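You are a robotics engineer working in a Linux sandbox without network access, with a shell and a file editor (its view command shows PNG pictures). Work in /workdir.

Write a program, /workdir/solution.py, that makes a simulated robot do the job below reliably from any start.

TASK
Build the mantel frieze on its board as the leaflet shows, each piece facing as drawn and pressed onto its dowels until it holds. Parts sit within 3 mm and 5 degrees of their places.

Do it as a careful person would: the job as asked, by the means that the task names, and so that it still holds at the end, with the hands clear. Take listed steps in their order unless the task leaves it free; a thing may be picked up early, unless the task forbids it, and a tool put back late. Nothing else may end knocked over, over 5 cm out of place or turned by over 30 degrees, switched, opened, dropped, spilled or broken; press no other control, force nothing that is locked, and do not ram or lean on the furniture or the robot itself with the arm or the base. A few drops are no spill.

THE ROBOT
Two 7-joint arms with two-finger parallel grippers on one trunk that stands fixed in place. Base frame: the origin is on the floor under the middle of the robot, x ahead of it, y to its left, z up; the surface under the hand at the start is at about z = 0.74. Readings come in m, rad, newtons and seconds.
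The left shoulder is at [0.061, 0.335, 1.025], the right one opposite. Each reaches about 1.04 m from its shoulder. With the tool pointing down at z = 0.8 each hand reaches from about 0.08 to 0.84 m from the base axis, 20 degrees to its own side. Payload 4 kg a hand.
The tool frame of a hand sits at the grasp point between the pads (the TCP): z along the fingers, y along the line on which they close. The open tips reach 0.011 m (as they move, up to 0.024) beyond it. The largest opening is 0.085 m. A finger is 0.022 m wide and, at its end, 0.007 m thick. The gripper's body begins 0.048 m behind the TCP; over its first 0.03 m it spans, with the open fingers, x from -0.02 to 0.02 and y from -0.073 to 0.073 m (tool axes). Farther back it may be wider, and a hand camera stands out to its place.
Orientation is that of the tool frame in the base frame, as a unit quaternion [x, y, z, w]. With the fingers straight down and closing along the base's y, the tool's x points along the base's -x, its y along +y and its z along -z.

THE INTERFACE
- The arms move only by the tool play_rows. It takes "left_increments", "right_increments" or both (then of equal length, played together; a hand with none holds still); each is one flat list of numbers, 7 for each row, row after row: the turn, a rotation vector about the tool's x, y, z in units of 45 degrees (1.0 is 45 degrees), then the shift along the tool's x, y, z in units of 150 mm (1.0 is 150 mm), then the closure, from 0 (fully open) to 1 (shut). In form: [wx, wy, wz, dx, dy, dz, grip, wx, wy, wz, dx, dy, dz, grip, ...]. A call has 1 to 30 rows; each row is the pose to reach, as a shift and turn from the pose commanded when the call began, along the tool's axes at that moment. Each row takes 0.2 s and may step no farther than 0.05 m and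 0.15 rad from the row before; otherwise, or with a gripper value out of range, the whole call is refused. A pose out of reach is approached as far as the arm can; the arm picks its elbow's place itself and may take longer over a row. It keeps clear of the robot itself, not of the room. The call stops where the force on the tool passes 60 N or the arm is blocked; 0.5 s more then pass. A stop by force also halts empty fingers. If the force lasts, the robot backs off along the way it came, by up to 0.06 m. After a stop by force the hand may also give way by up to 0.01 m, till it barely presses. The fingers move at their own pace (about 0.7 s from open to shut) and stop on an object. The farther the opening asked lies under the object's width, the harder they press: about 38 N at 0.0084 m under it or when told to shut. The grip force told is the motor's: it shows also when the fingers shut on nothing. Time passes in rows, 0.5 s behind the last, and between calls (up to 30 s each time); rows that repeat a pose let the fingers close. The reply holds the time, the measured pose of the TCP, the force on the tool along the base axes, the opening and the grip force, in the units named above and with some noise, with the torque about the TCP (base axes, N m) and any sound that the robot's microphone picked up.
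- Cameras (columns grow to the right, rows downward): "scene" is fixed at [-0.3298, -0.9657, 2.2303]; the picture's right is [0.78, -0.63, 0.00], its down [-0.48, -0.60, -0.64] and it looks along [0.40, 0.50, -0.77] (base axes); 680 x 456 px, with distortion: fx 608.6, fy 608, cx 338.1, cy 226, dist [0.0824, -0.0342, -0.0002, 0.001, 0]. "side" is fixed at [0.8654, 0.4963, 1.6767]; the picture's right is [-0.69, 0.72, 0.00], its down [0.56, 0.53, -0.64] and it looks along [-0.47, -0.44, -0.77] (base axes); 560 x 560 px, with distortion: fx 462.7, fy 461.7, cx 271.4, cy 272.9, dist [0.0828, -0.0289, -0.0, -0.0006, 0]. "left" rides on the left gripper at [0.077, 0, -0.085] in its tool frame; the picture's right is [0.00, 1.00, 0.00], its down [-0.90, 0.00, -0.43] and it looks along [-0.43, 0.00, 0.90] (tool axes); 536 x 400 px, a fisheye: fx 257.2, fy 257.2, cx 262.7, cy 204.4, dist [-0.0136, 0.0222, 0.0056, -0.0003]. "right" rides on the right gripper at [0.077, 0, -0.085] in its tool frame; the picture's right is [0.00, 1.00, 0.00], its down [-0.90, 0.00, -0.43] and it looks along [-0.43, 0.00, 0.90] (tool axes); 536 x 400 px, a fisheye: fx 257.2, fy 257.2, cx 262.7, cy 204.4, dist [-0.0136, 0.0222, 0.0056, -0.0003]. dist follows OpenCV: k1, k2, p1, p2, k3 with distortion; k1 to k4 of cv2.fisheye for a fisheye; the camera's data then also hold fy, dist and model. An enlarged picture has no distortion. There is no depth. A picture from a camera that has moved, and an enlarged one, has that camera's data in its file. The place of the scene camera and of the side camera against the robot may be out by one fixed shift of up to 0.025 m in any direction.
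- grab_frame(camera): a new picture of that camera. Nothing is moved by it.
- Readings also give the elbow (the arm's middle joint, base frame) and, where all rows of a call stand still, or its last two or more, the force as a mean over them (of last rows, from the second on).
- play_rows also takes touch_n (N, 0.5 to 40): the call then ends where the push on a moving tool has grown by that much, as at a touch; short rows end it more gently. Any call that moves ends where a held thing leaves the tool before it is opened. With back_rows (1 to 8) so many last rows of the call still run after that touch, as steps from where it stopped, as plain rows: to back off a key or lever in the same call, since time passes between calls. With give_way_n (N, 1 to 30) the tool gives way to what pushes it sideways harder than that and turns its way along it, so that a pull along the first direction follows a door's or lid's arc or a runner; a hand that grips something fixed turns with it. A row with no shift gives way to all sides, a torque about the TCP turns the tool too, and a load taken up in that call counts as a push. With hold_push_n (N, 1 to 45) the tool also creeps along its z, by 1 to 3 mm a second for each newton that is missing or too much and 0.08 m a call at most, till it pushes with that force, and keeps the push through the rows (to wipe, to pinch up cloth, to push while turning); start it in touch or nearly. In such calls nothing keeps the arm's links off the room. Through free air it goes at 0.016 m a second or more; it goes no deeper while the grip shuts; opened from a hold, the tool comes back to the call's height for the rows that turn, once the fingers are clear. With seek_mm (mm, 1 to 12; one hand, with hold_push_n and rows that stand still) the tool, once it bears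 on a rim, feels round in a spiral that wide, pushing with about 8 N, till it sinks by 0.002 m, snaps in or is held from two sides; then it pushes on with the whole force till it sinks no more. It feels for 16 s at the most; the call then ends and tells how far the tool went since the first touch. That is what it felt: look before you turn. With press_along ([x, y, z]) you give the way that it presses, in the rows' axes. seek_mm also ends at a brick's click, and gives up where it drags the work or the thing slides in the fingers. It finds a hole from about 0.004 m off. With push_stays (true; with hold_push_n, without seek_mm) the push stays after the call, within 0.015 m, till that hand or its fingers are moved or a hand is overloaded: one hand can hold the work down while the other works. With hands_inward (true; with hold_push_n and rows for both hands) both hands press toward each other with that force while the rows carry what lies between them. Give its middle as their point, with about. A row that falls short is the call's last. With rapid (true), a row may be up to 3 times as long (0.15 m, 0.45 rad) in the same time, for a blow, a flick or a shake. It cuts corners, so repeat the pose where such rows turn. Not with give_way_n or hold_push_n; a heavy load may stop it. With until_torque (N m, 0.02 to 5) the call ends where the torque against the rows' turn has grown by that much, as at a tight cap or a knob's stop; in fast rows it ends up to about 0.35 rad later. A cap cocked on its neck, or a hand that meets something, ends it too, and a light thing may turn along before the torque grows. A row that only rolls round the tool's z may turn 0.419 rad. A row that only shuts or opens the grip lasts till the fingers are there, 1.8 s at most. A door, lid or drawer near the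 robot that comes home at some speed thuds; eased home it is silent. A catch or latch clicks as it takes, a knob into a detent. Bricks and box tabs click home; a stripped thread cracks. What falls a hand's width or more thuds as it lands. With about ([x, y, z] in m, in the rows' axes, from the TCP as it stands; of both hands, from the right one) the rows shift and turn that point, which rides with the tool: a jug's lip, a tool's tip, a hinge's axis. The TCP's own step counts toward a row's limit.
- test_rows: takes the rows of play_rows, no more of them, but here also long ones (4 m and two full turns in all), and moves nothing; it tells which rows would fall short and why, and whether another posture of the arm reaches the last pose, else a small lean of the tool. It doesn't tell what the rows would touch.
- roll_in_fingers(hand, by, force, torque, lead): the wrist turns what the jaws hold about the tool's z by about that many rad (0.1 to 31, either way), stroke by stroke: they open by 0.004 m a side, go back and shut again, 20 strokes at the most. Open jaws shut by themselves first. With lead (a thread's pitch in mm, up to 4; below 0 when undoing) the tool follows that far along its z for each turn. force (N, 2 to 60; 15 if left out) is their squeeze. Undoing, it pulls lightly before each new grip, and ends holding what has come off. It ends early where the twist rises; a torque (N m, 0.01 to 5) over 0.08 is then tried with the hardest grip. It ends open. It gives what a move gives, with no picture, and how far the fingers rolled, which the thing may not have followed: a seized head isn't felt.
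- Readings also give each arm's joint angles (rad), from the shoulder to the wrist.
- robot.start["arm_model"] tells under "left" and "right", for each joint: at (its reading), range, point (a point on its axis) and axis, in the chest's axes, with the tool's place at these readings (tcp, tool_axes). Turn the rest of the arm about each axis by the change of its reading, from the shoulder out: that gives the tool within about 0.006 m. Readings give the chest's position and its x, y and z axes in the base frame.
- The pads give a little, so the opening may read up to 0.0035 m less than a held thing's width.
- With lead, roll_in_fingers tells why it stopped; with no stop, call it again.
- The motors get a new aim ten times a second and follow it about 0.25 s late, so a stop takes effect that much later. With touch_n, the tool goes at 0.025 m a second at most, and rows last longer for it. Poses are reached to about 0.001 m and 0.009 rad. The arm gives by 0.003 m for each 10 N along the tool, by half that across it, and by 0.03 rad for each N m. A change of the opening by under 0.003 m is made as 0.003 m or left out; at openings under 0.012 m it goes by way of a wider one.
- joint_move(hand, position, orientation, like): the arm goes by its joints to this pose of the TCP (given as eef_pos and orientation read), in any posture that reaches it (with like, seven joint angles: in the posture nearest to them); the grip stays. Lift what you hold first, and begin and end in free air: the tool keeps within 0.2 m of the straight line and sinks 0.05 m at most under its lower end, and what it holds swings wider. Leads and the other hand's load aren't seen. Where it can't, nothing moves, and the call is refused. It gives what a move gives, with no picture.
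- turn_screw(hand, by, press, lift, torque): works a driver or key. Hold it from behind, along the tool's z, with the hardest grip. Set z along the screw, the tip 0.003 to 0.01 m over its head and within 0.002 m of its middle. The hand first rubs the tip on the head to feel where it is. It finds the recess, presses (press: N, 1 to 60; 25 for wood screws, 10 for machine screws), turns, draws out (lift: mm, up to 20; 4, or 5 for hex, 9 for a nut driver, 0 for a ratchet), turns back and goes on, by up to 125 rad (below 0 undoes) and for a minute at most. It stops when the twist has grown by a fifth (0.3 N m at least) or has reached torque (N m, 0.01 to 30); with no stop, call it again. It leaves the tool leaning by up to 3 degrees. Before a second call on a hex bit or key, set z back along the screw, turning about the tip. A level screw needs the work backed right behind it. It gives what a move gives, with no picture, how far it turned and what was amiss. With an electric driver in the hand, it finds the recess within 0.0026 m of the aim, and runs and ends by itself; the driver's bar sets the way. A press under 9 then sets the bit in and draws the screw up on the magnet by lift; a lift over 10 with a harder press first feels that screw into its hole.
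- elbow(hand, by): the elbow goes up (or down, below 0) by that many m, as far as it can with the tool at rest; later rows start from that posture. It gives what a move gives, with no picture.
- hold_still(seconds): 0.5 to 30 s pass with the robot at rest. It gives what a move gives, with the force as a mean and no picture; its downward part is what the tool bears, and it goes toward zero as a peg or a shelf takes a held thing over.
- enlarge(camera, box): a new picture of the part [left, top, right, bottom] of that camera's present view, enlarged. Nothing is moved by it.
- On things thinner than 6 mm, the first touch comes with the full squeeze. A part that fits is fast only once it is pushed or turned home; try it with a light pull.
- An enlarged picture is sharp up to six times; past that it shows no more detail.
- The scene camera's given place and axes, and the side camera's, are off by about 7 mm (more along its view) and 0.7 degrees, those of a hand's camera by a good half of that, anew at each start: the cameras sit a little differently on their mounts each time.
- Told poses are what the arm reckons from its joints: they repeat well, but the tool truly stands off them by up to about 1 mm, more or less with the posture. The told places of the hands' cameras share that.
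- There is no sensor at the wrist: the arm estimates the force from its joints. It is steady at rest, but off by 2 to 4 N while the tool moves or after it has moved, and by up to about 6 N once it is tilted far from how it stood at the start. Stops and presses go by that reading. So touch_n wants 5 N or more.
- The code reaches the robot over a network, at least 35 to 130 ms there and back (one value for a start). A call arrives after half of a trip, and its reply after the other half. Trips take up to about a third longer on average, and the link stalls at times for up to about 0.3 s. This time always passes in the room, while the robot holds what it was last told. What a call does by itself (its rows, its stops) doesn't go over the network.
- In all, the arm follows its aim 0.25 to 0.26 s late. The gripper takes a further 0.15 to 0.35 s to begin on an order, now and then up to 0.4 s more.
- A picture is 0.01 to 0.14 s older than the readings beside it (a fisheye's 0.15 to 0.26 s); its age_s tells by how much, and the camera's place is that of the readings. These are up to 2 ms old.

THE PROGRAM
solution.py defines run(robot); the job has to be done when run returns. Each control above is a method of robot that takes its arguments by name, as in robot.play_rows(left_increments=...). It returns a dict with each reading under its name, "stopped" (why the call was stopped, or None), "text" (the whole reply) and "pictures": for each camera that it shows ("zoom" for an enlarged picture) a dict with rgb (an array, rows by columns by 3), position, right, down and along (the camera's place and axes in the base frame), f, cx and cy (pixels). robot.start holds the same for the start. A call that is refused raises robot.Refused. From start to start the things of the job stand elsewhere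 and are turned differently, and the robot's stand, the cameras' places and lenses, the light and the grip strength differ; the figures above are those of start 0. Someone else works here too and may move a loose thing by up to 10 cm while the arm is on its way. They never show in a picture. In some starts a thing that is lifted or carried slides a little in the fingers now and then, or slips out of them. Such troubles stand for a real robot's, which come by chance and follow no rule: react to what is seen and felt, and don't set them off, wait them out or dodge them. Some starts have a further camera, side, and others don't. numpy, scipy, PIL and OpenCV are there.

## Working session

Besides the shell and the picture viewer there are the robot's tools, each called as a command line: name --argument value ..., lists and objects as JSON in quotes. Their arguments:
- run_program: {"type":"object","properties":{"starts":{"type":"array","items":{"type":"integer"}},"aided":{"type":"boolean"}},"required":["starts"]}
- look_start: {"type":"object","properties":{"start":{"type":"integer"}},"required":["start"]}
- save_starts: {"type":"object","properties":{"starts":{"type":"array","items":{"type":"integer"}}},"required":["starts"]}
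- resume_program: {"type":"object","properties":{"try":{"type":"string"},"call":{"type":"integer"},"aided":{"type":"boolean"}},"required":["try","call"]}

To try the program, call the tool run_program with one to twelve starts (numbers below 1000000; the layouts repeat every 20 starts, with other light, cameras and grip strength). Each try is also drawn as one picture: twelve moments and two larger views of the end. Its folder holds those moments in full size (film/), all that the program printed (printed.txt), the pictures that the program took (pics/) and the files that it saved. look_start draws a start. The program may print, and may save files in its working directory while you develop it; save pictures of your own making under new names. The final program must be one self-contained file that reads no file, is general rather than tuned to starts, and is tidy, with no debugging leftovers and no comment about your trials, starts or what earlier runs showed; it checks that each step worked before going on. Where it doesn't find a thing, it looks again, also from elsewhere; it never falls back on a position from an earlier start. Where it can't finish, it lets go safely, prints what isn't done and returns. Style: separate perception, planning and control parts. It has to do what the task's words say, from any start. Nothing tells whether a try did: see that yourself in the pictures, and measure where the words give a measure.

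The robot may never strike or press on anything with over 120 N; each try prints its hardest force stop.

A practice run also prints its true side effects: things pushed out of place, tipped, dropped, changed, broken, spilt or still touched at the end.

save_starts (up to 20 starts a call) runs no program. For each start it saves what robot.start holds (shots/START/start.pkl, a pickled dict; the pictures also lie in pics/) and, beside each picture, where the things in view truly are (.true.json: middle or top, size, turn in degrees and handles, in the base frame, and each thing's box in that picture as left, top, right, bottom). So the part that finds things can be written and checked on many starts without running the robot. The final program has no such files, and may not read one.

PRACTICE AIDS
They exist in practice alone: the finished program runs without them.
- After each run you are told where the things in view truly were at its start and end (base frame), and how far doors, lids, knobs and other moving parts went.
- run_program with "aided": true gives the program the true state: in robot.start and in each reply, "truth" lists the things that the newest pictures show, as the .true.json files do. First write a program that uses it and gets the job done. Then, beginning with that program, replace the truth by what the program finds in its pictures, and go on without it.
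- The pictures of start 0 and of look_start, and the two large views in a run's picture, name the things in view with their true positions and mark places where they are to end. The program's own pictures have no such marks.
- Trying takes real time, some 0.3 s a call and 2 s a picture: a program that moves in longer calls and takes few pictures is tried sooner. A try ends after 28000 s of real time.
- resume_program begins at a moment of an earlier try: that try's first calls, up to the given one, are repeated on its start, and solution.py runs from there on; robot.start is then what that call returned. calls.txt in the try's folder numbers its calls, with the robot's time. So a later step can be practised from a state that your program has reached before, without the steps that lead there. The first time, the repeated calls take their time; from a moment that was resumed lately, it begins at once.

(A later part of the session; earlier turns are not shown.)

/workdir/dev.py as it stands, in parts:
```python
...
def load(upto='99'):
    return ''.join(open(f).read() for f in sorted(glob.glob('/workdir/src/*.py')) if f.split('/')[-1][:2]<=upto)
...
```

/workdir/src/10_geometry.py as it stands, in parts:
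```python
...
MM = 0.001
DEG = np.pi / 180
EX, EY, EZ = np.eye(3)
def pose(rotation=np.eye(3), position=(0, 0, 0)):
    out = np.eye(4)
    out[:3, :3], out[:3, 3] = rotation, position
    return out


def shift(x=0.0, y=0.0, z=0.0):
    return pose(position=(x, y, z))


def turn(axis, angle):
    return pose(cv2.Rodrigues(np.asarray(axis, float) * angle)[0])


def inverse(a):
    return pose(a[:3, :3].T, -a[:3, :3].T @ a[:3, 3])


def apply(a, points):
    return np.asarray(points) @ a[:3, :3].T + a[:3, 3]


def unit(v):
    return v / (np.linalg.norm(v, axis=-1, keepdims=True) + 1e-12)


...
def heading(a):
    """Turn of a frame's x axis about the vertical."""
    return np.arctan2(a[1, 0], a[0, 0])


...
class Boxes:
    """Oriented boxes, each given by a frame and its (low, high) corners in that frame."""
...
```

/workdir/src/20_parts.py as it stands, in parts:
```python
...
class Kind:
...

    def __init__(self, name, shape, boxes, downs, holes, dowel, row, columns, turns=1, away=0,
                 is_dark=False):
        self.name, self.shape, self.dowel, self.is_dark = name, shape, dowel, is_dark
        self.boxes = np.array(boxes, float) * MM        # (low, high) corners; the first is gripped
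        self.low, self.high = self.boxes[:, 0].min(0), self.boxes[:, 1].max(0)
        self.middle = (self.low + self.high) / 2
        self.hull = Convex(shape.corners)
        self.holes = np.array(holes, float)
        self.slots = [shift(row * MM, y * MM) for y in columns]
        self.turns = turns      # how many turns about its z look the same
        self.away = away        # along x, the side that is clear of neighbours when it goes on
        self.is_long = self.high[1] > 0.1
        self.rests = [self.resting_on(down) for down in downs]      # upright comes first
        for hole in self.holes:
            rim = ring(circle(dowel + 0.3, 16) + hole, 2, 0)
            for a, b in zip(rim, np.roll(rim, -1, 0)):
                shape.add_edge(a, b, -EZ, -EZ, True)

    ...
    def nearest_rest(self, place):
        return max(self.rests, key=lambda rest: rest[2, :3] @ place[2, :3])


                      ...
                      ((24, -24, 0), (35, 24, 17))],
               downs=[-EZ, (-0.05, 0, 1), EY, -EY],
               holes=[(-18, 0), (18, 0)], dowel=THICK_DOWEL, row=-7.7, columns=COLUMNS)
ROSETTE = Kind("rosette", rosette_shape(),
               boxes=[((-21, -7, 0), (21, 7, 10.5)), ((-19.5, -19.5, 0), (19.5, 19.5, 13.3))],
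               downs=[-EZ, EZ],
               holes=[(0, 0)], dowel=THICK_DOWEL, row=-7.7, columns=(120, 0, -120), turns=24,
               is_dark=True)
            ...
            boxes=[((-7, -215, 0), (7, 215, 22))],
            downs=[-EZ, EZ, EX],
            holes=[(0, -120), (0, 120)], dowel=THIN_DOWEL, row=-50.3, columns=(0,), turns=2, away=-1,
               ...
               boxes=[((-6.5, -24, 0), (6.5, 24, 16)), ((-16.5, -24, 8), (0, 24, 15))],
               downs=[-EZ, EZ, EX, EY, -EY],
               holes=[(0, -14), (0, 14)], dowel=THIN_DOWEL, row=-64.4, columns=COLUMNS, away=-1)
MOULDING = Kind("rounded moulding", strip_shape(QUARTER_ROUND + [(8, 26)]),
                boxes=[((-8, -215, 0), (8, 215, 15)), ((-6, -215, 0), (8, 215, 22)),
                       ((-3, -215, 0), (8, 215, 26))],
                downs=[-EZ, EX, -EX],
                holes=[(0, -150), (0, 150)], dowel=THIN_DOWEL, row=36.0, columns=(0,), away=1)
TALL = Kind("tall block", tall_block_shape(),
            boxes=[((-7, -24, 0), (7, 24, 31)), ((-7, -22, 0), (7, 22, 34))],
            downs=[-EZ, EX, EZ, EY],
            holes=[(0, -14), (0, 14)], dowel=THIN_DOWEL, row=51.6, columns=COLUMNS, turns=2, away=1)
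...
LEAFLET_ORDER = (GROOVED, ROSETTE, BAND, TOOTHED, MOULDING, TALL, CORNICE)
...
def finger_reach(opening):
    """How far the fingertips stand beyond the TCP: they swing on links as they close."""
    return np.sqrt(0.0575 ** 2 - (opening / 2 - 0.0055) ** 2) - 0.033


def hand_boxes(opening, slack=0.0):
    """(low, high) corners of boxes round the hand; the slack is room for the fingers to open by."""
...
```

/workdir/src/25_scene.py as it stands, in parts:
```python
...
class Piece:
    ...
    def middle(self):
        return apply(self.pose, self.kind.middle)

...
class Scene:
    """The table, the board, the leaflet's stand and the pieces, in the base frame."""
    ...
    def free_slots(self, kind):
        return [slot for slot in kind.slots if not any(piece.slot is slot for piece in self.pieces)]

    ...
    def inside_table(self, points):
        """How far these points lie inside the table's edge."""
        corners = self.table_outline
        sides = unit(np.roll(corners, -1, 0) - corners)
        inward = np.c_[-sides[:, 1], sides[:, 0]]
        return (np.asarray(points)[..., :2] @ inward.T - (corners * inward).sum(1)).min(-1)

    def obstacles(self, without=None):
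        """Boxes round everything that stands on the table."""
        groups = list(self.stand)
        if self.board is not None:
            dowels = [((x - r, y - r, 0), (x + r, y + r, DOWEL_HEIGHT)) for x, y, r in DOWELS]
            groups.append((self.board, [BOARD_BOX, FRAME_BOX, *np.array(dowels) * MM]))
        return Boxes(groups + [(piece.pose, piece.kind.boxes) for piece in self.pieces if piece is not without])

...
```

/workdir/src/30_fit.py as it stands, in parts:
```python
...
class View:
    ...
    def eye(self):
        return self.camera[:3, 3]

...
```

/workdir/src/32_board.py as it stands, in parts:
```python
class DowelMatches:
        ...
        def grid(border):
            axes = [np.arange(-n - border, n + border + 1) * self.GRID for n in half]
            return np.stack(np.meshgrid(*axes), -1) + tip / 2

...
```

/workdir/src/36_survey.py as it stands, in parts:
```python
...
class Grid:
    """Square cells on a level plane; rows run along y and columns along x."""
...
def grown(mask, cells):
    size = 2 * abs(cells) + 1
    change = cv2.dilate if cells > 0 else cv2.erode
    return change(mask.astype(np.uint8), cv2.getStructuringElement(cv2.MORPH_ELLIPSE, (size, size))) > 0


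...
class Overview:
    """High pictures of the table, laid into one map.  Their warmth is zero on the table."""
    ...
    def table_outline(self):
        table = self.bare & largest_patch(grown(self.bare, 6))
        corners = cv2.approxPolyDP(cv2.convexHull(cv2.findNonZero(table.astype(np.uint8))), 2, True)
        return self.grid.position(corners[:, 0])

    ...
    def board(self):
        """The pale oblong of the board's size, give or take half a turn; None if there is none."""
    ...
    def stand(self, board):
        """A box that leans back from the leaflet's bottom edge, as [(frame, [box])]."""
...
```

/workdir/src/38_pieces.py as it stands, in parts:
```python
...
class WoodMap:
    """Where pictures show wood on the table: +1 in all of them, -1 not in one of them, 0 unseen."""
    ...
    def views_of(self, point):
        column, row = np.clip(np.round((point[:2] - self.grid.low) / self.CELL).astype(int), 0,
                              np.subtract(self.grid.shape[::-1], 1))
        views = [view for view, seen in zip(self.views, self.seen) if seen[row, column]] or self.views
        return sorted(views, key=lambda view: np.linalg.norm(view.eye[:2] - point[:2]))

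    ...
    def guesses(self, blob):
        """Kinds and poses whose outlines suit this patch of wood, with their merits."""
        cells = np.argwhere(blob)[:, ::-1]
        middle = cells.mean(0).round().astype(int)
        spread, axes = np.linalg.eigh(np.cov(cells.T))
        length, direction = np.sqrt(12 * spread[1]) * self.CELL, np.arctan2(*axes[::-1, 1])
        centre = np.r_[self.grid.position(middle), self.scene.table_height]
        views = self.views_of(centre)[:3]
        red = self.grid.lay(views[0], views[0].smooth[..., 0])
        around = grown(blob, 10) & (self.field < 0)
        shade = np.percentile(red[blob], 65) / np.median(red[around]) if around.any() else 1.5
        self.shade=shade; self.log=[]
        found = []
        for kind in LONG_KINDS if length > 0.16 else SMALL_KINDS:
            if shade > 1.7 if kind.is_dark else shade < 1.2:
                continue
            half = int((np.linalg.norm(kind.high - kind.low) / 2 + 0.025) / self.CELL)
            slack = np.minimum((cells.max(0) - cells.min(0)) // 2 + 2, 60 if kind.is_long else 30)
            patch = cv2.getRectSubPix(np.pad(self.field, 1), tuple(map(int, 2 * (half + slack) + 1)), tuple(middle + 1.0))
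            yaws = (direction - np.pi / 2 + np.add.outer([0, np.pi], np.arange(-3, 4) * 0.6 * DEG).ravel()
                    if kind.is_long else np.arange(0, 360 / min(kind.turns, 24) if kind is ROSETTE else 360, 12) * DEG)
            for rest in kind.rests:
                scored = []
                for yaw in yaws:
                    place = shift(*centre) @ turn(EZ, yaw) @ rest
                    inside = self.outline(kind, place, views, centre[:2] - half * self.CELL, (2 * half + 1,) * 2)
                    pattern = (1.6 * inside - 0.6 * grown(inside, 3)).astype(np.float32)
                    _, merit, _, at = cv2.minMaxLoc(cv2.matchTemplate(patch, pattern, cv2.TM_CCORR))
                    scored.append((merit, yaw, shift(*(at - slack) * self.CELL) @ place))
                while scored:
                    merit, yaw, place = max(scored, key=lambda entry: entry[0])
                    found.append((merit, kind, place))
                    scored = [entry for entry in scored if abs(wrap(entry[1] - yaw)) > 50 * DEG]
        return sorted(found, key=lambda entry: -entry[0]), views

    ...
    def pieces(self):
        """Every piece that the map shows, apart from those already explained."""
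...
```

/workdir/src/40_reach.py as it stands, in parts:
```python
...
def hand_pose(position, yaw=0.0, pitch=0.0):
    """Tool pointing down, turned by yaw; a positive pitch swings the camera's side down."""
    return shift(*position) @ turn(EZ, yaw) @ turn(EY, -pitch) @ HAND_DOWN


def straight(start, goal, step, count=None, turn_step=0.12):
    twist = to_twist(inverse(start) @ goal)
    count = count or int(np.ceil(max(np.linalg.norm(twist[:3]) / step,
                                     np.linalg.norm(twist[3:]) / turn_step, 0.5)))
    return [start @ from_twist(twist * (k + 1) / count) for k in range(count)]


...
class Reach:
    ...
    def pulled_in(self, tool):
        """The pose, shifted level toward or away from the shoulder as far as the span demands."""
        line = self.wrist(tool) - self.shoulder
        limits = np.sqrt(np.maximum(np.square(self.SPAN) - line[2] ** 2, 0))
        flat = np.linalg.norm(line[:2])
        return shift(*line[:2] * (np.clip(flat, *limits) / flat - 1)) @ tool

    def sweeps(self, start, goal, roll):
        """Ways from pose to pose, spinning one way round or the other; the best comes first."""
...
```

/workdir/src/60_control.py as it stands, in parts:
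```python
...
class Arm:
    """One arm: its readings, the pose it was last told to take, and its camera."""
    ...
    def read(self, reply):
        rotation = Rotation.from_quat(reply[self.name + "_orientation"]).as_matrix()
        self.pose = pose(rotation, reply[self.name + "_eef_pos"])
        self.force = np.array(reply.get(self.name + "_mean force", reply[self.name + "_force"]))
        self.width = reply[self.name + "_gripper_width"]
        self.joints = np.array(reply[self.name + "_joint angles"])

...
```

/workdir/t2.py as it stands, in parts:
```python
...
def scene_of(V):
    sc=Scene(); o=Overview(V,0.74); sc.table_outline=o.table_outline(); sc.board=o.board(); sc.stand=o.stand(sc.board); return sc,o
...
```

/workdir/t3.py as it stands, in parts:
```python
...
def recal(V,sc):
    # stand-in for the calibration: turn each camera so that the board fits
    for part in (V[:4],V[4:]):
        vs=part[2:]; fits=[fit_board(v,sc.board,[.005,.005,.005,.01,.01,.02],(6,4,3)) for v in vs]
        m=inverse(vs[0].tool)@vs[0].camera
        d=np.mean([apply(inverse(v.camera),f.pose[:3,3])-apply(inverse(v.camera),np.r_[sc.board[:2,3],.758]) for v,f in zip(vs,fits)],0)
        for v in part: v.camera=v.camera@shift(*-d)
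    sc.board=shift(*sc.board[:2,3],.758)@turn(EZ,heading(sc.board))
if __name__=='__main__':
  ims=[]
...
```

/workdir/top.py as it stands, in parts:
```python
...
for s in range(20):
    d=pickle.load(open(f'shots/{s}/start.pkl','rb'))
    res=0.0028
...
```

```bash
cd /workdir && python3 - <<'EOF'
s=open('src/38_pieces.py').read()
s=s.replace('''        red = self.grid.lay(views[0], views[0].smooth[..., 0])
        around = grown(blob, 10) & (self.field < 0)
        shade = np.percentile(red[blob], 65) / np.median(red[around]) if around.any() else 1.5
        self.shade=shade; self.log=[]
''','''        green = self.grid.lay(views[0], views[0].smooth[..., 1])
        around = grown(blob, 10) & (self.field < 0)
        is_dark = around.any() and np.percentile(green[blob], 70) < 0.95 * np.median(green[around])
        self.shade=np.percentile(green[blob], 70) / np.median(green[around]); self.log=[]
''').replace('''            if shade > 1.7 if kind.is_dark else shade < 1.2:
                continue
''','')
s=s.replace("np.arange(0, 360 / min(kind.turns, 24) if kind is ROSETTE else 360, 12) * DEG)","[0.0] if kind is ROSETTE else np.arange(0, 360, 12) * DEG)")
s=s.replace("found.append((merit, kind, place))","found.append((merit * (1 if kind.is_dark == is_dark else 0.7), kind, place))")
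open('src/38_pieces.py','w').write(s)

s=open('src/20_parts.py').read()
s=s.replace("turns=24,","turns=12,")
s=s.replace("        self.turns = turns      # how many turns about its z look the same\n","        self.symmetries = [turn(EZ, 2 * np.pi * k / turns) for k in range(turns)]\n")
s=s.replace('''    def __init__(self, name, shape, boxes, downs, holes, dowel, row, columns, turns=1, away=0,
                 is_dark=False):
        self.name, self.shape, self.dowel, self.is_dark = name, shape, dowel, is_dark
''','''    def __init__(self, name, shape, boxes, downs, pinches, crown, holes, dowel, row, columns,
                 turns=1, away=0, is_dark=False):
        self.name, self.shape, self.dowel, self.is_dark = name, shape, dowel, is_dark
        self.pinches = pinches                          # axes to close the fingers on, with costs
        self.crown = np.array(crown) * MM               # where to press it home
''')
for name,down,extra in (("GROOVED","downs=[-EZ, (-0.05, 0, 1), EY, -EY],"," pinches={1: 0, 0: 0.3, 2: 1.5}, crown=(0, 0, 14),"),
    ("ROSETTE","downs=[-EZ, EZ],"," pinches={0: 0, 2: 1.5}, crown=(0, 0, 13.3),"),
    ("BAND","downs=[-EZ, EZ, EX],"," pinches={0: 0, 2: 0.5}, crown=(0, 0, 22),"),
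    ("TOOTHED","downs=[-EZ, EZ, EX, EY, -EY],"," pinches={1: 0, 0: 1.5, 2: 1}, crown=(0, 0, 16),"),
    ("MOULDING","downs=[-EZ, EX, -EX],\n                holes=[(0, -150)",None),
    ("TALL","downs=[-EZ, EX, EZ, EY],"," pinches={1: 0, 0: 0.3, 2: 0.3}, crown=(0, 0, 34),"),
    ("CORNICE","downs=[-EZ, EX, -EX],\n               holes=[(0, -120)",None)):
    assert s.count(down)==1,name
    if extra: s=s.replace(down,down+extra)
s=s.replace("downs=[-EZ, EX, -EX],\n                holes=[(0, -150)","downs=[-EZ, EX, -EX], pinches={0: 0, 2: 1.5}, crown=(4.5, 0, 26),\n                holes=[(0, -150)")
s=s.replace("downs=[-EZ, EX, -EX],\n               holes=[(0, -120)","downs=[-EZ, EX, -EX], pinches={0: 0, 2: 3}, crown=(13, 0, 52),\n               holes=[(0, -120)")
open('src/20_parts.py','w').write(s)
EOF
cat > src/45_plan.py <<'EOF'
# ======================================================================================
# Planning, part 2: grips, and the moves that bring a piece to its place
# ======================================================================================

FINGER_SLACK = 8 * MM       # the fingers open this much wider than the piece
LIFT = shift(z=46 * MM)     # every grip must also be in reach this far up
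STEEPEST = 62 * DEG


def tilt_of(tools):
    return np.arccos(np.clip(-tools[..., 2, 2], -1, 1))


class Grips:
    """The ways to hold one kind of piece: tool poses in the piece's frame, widths and costs."""

    def __init__(self, kind):
        self.groups, poses, costs = [], [], []
        for axis, extra in kind.pinches.items():
            width = kind.high[axis] - kind.low[axis]
            tools, cost = self._across(kind, axis, width)
            palm = Boxes([(np.eye(4), [*hand_boxes(width)[6:],
                                       ((-0.019, -width / 2, -0.06), (0.019, width / 2, finger_reach(width) - 0.046))])])
            free = palm.gaps(tools, Boxes([(np.eye(4), kind.boxes)]), 5 * MM) > 3 * MM
            self.groups.append((width, len(poses) + np.arange(free.sum())))
            poses.extend(tools[free])
            costs.extend(cost[free] + extra)
        self.poses, self.costs = np.array(poses), np.array(costs)
        self.widths = np.concatenate([np.full(len(members), width) for width, members in self.groups])

    @staticmethod
    def _across(kind, axis, width):
        closing, first, second = np.roll(np.eye(3), -axis, 0)
        low, high = np.clip(kind.boxes[0], -0.06, 0.06)
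        low[axis] = high[axis] = kind.middle[axis]
        face = np.array(list(itertools.product(*[np.arange(a + 0.5 * MM, b, MM) if b > a else [a]
                                                 for a, b in zip(low, high)])))
        floors = [-rest[2, :3] for rest in kind.rests] + [-rest[2, :3] * (-1, -1, 1) for rest in kind.rests[1:]
                                                         if len(kind.symmetries) == 2]
        offsets = [0] if kind is ROSETTE else [0, 3.5, -3.5, 7, -7, 12, -12, 18, -18]
        tools, costs = [], []
        for angle, offset in itertools.product(np.arange(0, 360, 10) * DEG, offsets):
            along = np.cos(angle) * first + np.sin(angle) * second
            across = np.cross(closing, along)
            line = (low + high) / 2 + offset * MM * across
            depths = {round(((kind.hull.corners @ down).max() - line @ down - gap - 0.011 * abs(across @ down))
                            / (along @ down), 4)
                      for down in floors if along @ down > np.cos(STEEPEST)
                      for gap in np.array([1.7, 10, 18, 27]) * MM}
            for depth in depths:
                tip = line + depth * along
                behind = (tip - face) @ along
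                held = (np.abs((face - tip) @ across) < 0.011) & (behind > 0) & (behind < 0.036)
                if held.sum() < 70:
                    continue
                lever = face[held].mean(0) - kind.middle
                cost = (2.0 * max(1 - held.sum() / 240, 0) ** 1.5
                        + (lever[1] / 0.012 if kind.is_long else np.linalg.norm(lever) / 0.018) ** 2)
                for side in (1, -1) if cost < 2.5 else ():
                    tools.append(pose(np.c_[side * across, side * closing, along], tip - finger_reach(width) * along))
                    costs.append(cost)
        return np.array(tools), np.array(costs)


class Move:
    """One arm takes a piece from one pose to another: a slot, or a spot on the table."""

    def __init__(self, arm, start, hold, width, goal, slot):
        self.arm, self.start, self.hold, self.width, self.goal, self.slot = arm, start, hold, width, goal, slot


class Planner:
    """Chooses grips, moves and poses of the hands, from the scene as it is believed to be."""

    REGRIP_COST = 2.5

    def __init__(self, scene, arms):
        self.scene, self.arms = scene, arms
        self.grips = {kind: Grips(kind) for kind in LEAFLET_ORDER}
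        self.failures = []      # (arm, tool pose) that did not work

    def _strain(self, arm, tools):
        strain = (arm.reach.strain(tools) + arm.reach.strain(LIFT @ tools)) / 2
        for failed, tool in self.failures:
            if failed is arm:
                strain = strain + 2.0 * ((np.linalg.norm(tools[..., :3, 3] - tool[:3, 3], axis=-1) < 0.03)
                                         & ((tools[..., :3, :3] * tool[:3, :3]).sum((-1, -2)) > 2.85))
        return strain

    def _rate(self, grips, places, obstacles=None, easy_tilt=38 * DEG):
        """Cost of each arm and grip at each of these poses, which differ only by level moves."""
        costs = np.full((len(places), len(self.arms), len(grips.poses)), np.inf, np.float32)
        for width, members in grips.groups:
            hand = Boxes([(np.eye(4), hand_boxes(width, FINGER_SLACK))])
            tools = places[0] @ grips.poses[members]
            members = members[(tilt_of(tools) < STEEPEST) & (hand.lowest(tools) > self.scene.table_height + 1.0 * MM)]
            tools = np.array(places)[:, None] @ grips.poses[members]
            cost = np.stack([self._strain(arm, tools) for arm in self.arms], 1) + (tilt_of(tools[0]) / easy_tilt) ** 2
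            if obstacles is not None:
                open_ = np.isfinite(cost).any(1)
                gaps = np.zeros(open_.shape)
                gaps[open_] = hand.gaps(tools[open_], obstacles, 5 * MM)
                cost += np.where(gaps < 1.0 * MM, np.inf, 0.5 * (1 - gaps / (5 * MM)) ** 2)[:, None]
            costs[:, :, members] = cost
        return costs.reshape(len(places), -1)

    def _spots(self, piece, obstacles):
        """Free spots on the table: some that both arms reach best, some roomy ones near the piece."""
        points = Grid(self.scene.table_outline.min(0), self.scene.table_outline.max(0), 0.015,
                      self.scene.table_height + 0.008).points.reshape(-1, 3)
        frames = np.tile(np.eye(4), (len(points), 1, 1))
        frames[:, :3, 3] = points
        local = np.einsum("pni,nij->pnj", points[:, None] - obstacles.middles, obstacles.axes)
        room = np.linalg.norm(np.maximum(np.abs(local) - obstacles.halves, 0), axis=2).min(1)
        room = np.minimum(room, self.scene.inside_table(points) - 0.015)
        stretch = np.array([np.linalg.norm(points[:, :2] - arm.reach.shoulder[:2], axis=1) for arm in self.arms])
        detour = np.linalg.norm(points - piece.middle, axis=1)
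        spots = []
        for order, least, spacing in ((stretch.max(0), 0.04, 0.03), (stretch.max(0), 0.07, 0.05),
                                      (detour + np.abs(stretch.min(0) - 0.5), 0.07, 0.07)):
            order = np.where(room > least, order, np.inf)
            for _ in range(12):
                best = order.argmin()
                if np.isfinite(order[best]):
                    spots.append((points[best], 1.5 * detour[best] + max(0.08 - room[best], 0) / 0.06))
                    order[np.linalg.norm(points - points[best], axis=1) < spacing] = np.inf
        return spots

    def _stages(self, piece, obstacles, rests):
        """Poses to set a piece down in, with their own costs and those of all grips there."""
        kind, spots = piece.kind, self._spots(piece, obstacles)
        body, stages, extras, costs = Boxes([(np.eye(4), kind.boxes)]), [], [], []
        for rest in rests:
            places = np.array([shift(*spot[:2], self.scene.table_height) @ turn(EZ, yaw) @ rest
                               for spot, _ in spots for yaw in np.arange(12) * 30 * DEG]).reshape(-1, 4, 4)
            corners = np.swapaxes(places[:, :3, :3] @ kind.hull.corners.T, 1, 2) + places[:, None, :3, 3]
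            free = (body.gaps(places, obstacles, 0.02) > 0.012) & (self.scene.inside_table(corners).min(1) > 0.015)
            if free.any():
                stages.extend(places[free])
                extras.extend(np.repeat([extra for _, extra in spots], 12)[free] + self.REGRIP_COST)
                costs.extend(self._rate(self.grips[kind], places[free]))
        return stages, np.array(extras), np.array(costs)

    def next_move(self, piece):
        """The first move of the cheapest way to bring the piece to a free slot, or None."""
        kind, obstacles = piece.kind, self.scene.obstacles(without=piece)
        grips = self.grips[kind]
        gripping = np.tile(grips.costs, len(self.arms))
        starts = [piece.pose @ symmetry for symmetry in kind.symmetries]
        ends = [(self.scene.board @ slot @ symmetry, slot)
                for slot in self.scene.free_slots(kind) for symmetry in kind.symmetries]
        at_start = np.concatenate([self._rate(grips, [start], obstacles) for start in starts]) + gripping
        at_end = self._rate(grips, [end for end, _ in ends], obstacles, 25 * DEG)
        first, last = at_start.min(0), at_end.min(0)

        def move(choice, goal, slot):
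            arm, grip = divmod(choice, len(grips.poses))
            return Move(self.arms[arm], starts[at_start[:, choice].argmin()], grips.poses[grip],
                        grips.widths[grip], goal, slot)

        direct = (first + last).argmin()
        cost = first[direct] + last[direct]
        if cost > self.REGRIP_COST + first.min() + (last + gripping).min():
            rest = kind.nearest_rest(piece.pose)
            for rests, count in (([kind.rests[0]], 1), (kind.rests if rest[2, 2] < -0.5 else [kind.rests[0], rest], 3)):
                staged = self._by_stages(piece, obstacles, rests, count, first, last, cost)
                if staged:
                    return move(*staged, None)
                if np.isfinite(cost):
                    break
        return move(direct, *ends[at_end[:, direct].argmin()]) if np.isfinite(cost) else None

    def _by_stages(self, piece, obstacles, rests, count, first, last, ceiling):
        """First grip and first stage of the best way by up to so many stages, if it beats the ceiling.

        Grips at a stage are only checked against the obstacles once a best way leads through it."""
        grips = self.grips[piece.kind]
        gripping = np.tile(grips.costs, len(self.arms)).astype(np.float32)
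        stages, extras, costs = self._stages(piece, obstacles, rests)
        checked = set()
        while stages and len(checked) < 150:
            onward, levels = last, []
            for _ in range(count):
                from_stage = (costs + (gripping + onward)).min(1) + extras
                levels.append((onward, from_stage))
                onward = np.minimum(last, (costs + from_stage[:, None].astype(np.float32)).min(0))
            choice = grip = (first + onward).argmin()
            if not first[choice] + onward[choice] < ceiling - 1e-3:
                return None
            chain = []
            for onward, from_stage in levels[::-1]:
                stage = (costs[:, grip] + from_stage).argmin()
                if last[grip] <= costs[stage, grip] + from_stage[stage]:
                    break
                chain.append(stage)
                grip = (costs[stage] + gripping + onward).argmin()
            if checked.issuperset(chain):
                return choice, stages[chain[0]]
            for stage in set(chain) - checked:
                costs[stage] = self._rate(grips, [stages[stage]], obstacles)[0]
                checked.add(stage)
        return None

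    def press_pose(self, piece, along, favoured):
        """Arm and pose whose shut fingertips bear on the crown of a piece that is home, or None."""
        kind, hand = piece.kind, Boxes([(np.eye(4), hand_boxes(0.0))])
        tools, costs = [], []
        for yaw, pitch, aside in itertools.product(np.arange(24) * 15 * DEG, np.arange(-40, 41, 8) * DEG,
                                                   np.array([0, 2, 4, 6]) * MM):
            tool = hand_pose((0, 0, 0), yaw, pitch)
            bearing = tool[:3, :3] @ (0.011 * np.sign(pitch), 0, finger_reach(0.0))
            if not pitch or aside <= 2 * MM:
                tools.append(piece.pose @ shift(*kind.crown + (kind.away * aside, along, 0) - bearing) @ tool)
                costs.append((pitch / (20 * DEG)) ** 2 + 0.3 * bool(pitch) + aside / 0.01)
        tools = np.array(tools)
        gaps = hand.gaps(tools, self.scene.obstacles(without=piece), 4 * MM)
        clear = hand.gaps(shift(z=2 * MM) @ tools, Boxes([(piece.pose, kind.boxes)]), 2 * MM) > 1.0 * MM
        costs = np.where(clear & (gaps > 1.2 * MM), costs + (1 - gaps / (4 * MM)) ** 2, np.inf)
        costs = np.array([costs + self._strain(arm, tools) + 1.5 * (arm is not favoured)
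                          + 0.4 * turn_between(arm.aim, tools) for arm in self.arms])
        arm, best = np.unravel_index(costs.argmin(), costs.shape)
        return (self.arms[arm], tools[best]) if np.isfinite(costs[arm, best]) else None

    def viewpoint(self, arm, target, distance, sight=-EZ, attitude=None):
        """A pose of the hand that shows the target from about that distance and direction, or None."""
        tools = VIEWING_ATTITUDES.copy()
        sights = tools[:, :3, :3] @ CLEAR_SIGHT
        tools[:, :3, 3] = target - distance * sights - tools[:, :3, :3] @ arm.mount[:3, 3]
        costs = (arm.reach.strain(tools) + (np.arccos(np.clip(sights @ unit(sight), -1, 1)) / (14 * DEG)) ** 2
                 + (0.4 * turn_between(arm.aim, tools) if attitude is None else 2 * turn_between(attitude, tools)))
        order = np.argsort(costs)[:min(300, np.isfinite(costs).sum())]
        hand = Boxes([(np.eye(4), hand_boxes(arm.opening))])
        free = hand.gaps(tools[order], self._obstacles_for(arm), 0.03) > 0.025
        return tools[order[free.argmax()]] if free.any() else None

    def _obstacles_for(self, arm):
        other = self.arms[1 - self.arms.index(arm)]
        room = hand_boxes(other.opening) + np.array([-0.015, 0.015])[:, None]
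        return self.scene.obstacles(arm.load, [(other.aim, room)])

    def route(self, arm, goal):
        """Rows that lead straight up, across just over everything on the way, and straight down."""
        carried = [(inverse(arm.hold), arm.load.kind.boxes)] if arm.load else []
        body = Boxes([(np.eye(4), hand_boxes(arm.width))] + carried)
        obstacles = self._obstacles_for(arm)
        best, best_gap = None, -np.inf
        for way in arm.reach.sweeps(arm.aim, goal, arm.joints[6])[:1]:
            lowest = body.lowest(np.array(way))
            for floor in self.scene.table_height + np.array([0.04, 0.052, 0.066, 0.085, 0.12, 0.18, 0.28]):
                across = [arm.reach.pulled_in(shift(z=max(floor - low, 0)) @ tool) for tool, low in zip(way, lowest)]
                dense = across[:1] + [tool for a, b in zip(across, across[1:]) for tool in straight(a, b, 0.012)]
                gap = body.gaps(np.array(dense), obstacles, 0.011).min()
                if gap > best_gap + 1e-4:
                    best, best_gap = across, gap
                if gap > 0.0105:
                    break
        rows = straight(arm.aim, best[0], 0.015) + best[:1]
        for a, b in zip(best, best[1:]):
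            rows += straight(a, b, 0.045, turn_step=0.14)
        return rows + best[-1:] + straight(best[-1], goal, 0.015)


def turn_between(start, tools):
    return np.arccos(np.clip(((tools[..., :3, :3] * start[:3, :3]).sum((-1, -2)) - 1) / 2, -1, 1))


CLEAR_SIGHT = np.array([-np.sin(7 * DEG), 0, np.cos(7 * DEG)])      # from the camera, past the fingers
VIEWING_ATTITUDES = np.array([hand_pose((0, 0, 0), yaw * DEG, pitch * DEG) @ turn(EX, roll * DEG)
                              for yaw in range(0, 360, 15) for pitch in range(-57, 44, 10)
                              for roll in range(-40, 41, 10)])


EOF
python3 - <<'EOF'
s=open('/workdir/src/25_scene.py').read()
s=s.replace('''    def obstacles(self, without=None):
        """Boxes round everything that stands on the table."""
        groups = list(self.stand)
''','''    def obstacles(self, without=None, further=()):
        """Boxes round everything that stands on the table."""
        groups = [*self.stand, *further]
''')
open('/workdir/src/25_scene.py','w').write(s)
s=open('/workdir/src/45_plan.py').read()
s=s.replace('''        frames = np.tile(np.eye(4), (len(points), 1, 1))
        frames[:, :3, 3] = points
''','')
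open('/workdir/src/45_plan.py','w').write(s)
EOF
cat > t4.py <<'EOF'
from t3 import *
import os
def get(s):
    f=f'data/scene{s}.pkl'
    if not os.path.exists(f):
        V=views_of(s); sc,o=scene_of(V); recal(V,sc); sc.stand=Overview(V,.74).stand(sc.board)
        P=WoodMap(V,sc,sc.table_outline.min(0),sc.table_outline.max(0)).pieces()
        pickle.dump((sc.table_outline,sc.board,sc.stand,[(LEAFLET_ORDER.index(p.kind),p.pose) for p in P]),open(f,'wb'))
        print([sum(p.kind is k for p in P) for k in LEAFLET_ORDER],sorted((round(float(p.shade),2),p.kind.name[:4]) for p in P)[:8])
    sc=Scene(); sc.table_outline,sc.board,sc.stand,P=pickle.load(open(f,'rb'))
    for k,T in P:
        k=LEAFLET_ORDER[k]; r=k.nearest_rest(T); m=apply(T,k.middle)
        sc.pieces.append(Piece(k,shift(m[0],m[1],.74)@turn(EZ,heading(T@inverse(r)))@r))
    return sc
if __name__=='__main__':
  t=time.time(); pl=None
  for s in eval(sys.argv[1]):
    sc=get(s); st=pickle.load(open(f'shots/{s}/start.pkl','rb')); arms=[Arm(n,st) for n in('left','right')]
    if pl is None: t=time.time(); pl=Planner(sc,arms); print(time.time()-t,[len(g.poses) for g in pl.grips.values()])
    pl.scene,pl.arms=sc,arms; out=[]; t=time.time()
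    for k in LEAFLET_ORDER:
        o=k.name[:4]+':'
        for p in [p for p in sc.loose if p.kind is k]:
            if not sc.free_slots(k): break
            for n in range(5):
                m=pl.next_move(p)
                if m is None: o+=' NONE'; p.slot=sc.free_slots(k)[0]; break
                o+=f" {m.arm.name[0]}{m.width*1e3:.0f}/{tilt_of(m.start@m.hold)/DEG:.0f}/{tilt_of(m.goal@m.hold)/DEG:.0f}"
                p.pose=m.goal
                if m.slot is not None: p.slot=m.slot; break
            p.pose=sc.board@p.slot; m and setattr(m.arm,'aim',m.goal@m.hold); pp=pl.press_pose(p,0,m and m.arm)
            o+=(f" P{pp[0].name[0]}{tilt_of(pp[1])/DEG:.0f}" if pp else ' NOPRESS')+','
        out.append(o)
    print(s,round(time.time()-t),sc.board[:2,3],' '.join(out))
EOF
python3 t4.py "[0,6]"
```

```text
[4, 3, 1, 4, 1, 4, 1] [(0.67, 'rose'), (0.72, 'rose'), (0.77, 'rose'), (0.84, 'dark'), (1.13, 'toot'), (1.16, 'groo'), (1.17, 'tall'), (1.19, 'groo')]Traceback (most recent call last):
  File "/workdir/t4.py", line 19, in <module>
    if pl is None: t=time.time(); pl=Planner(sc,arms); print(time.time()-t,[len(g.poses) for g in pl.grips.values()])
                                     ~~~~~~~^^^^^^^^^
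  File "built", line 1103, in __init__
  File "built", line 1048, in __init__
  File "built", line 116, in gaps
IndexError: too many indices for array: array is 1-dimensional, but 3 were indexed
```

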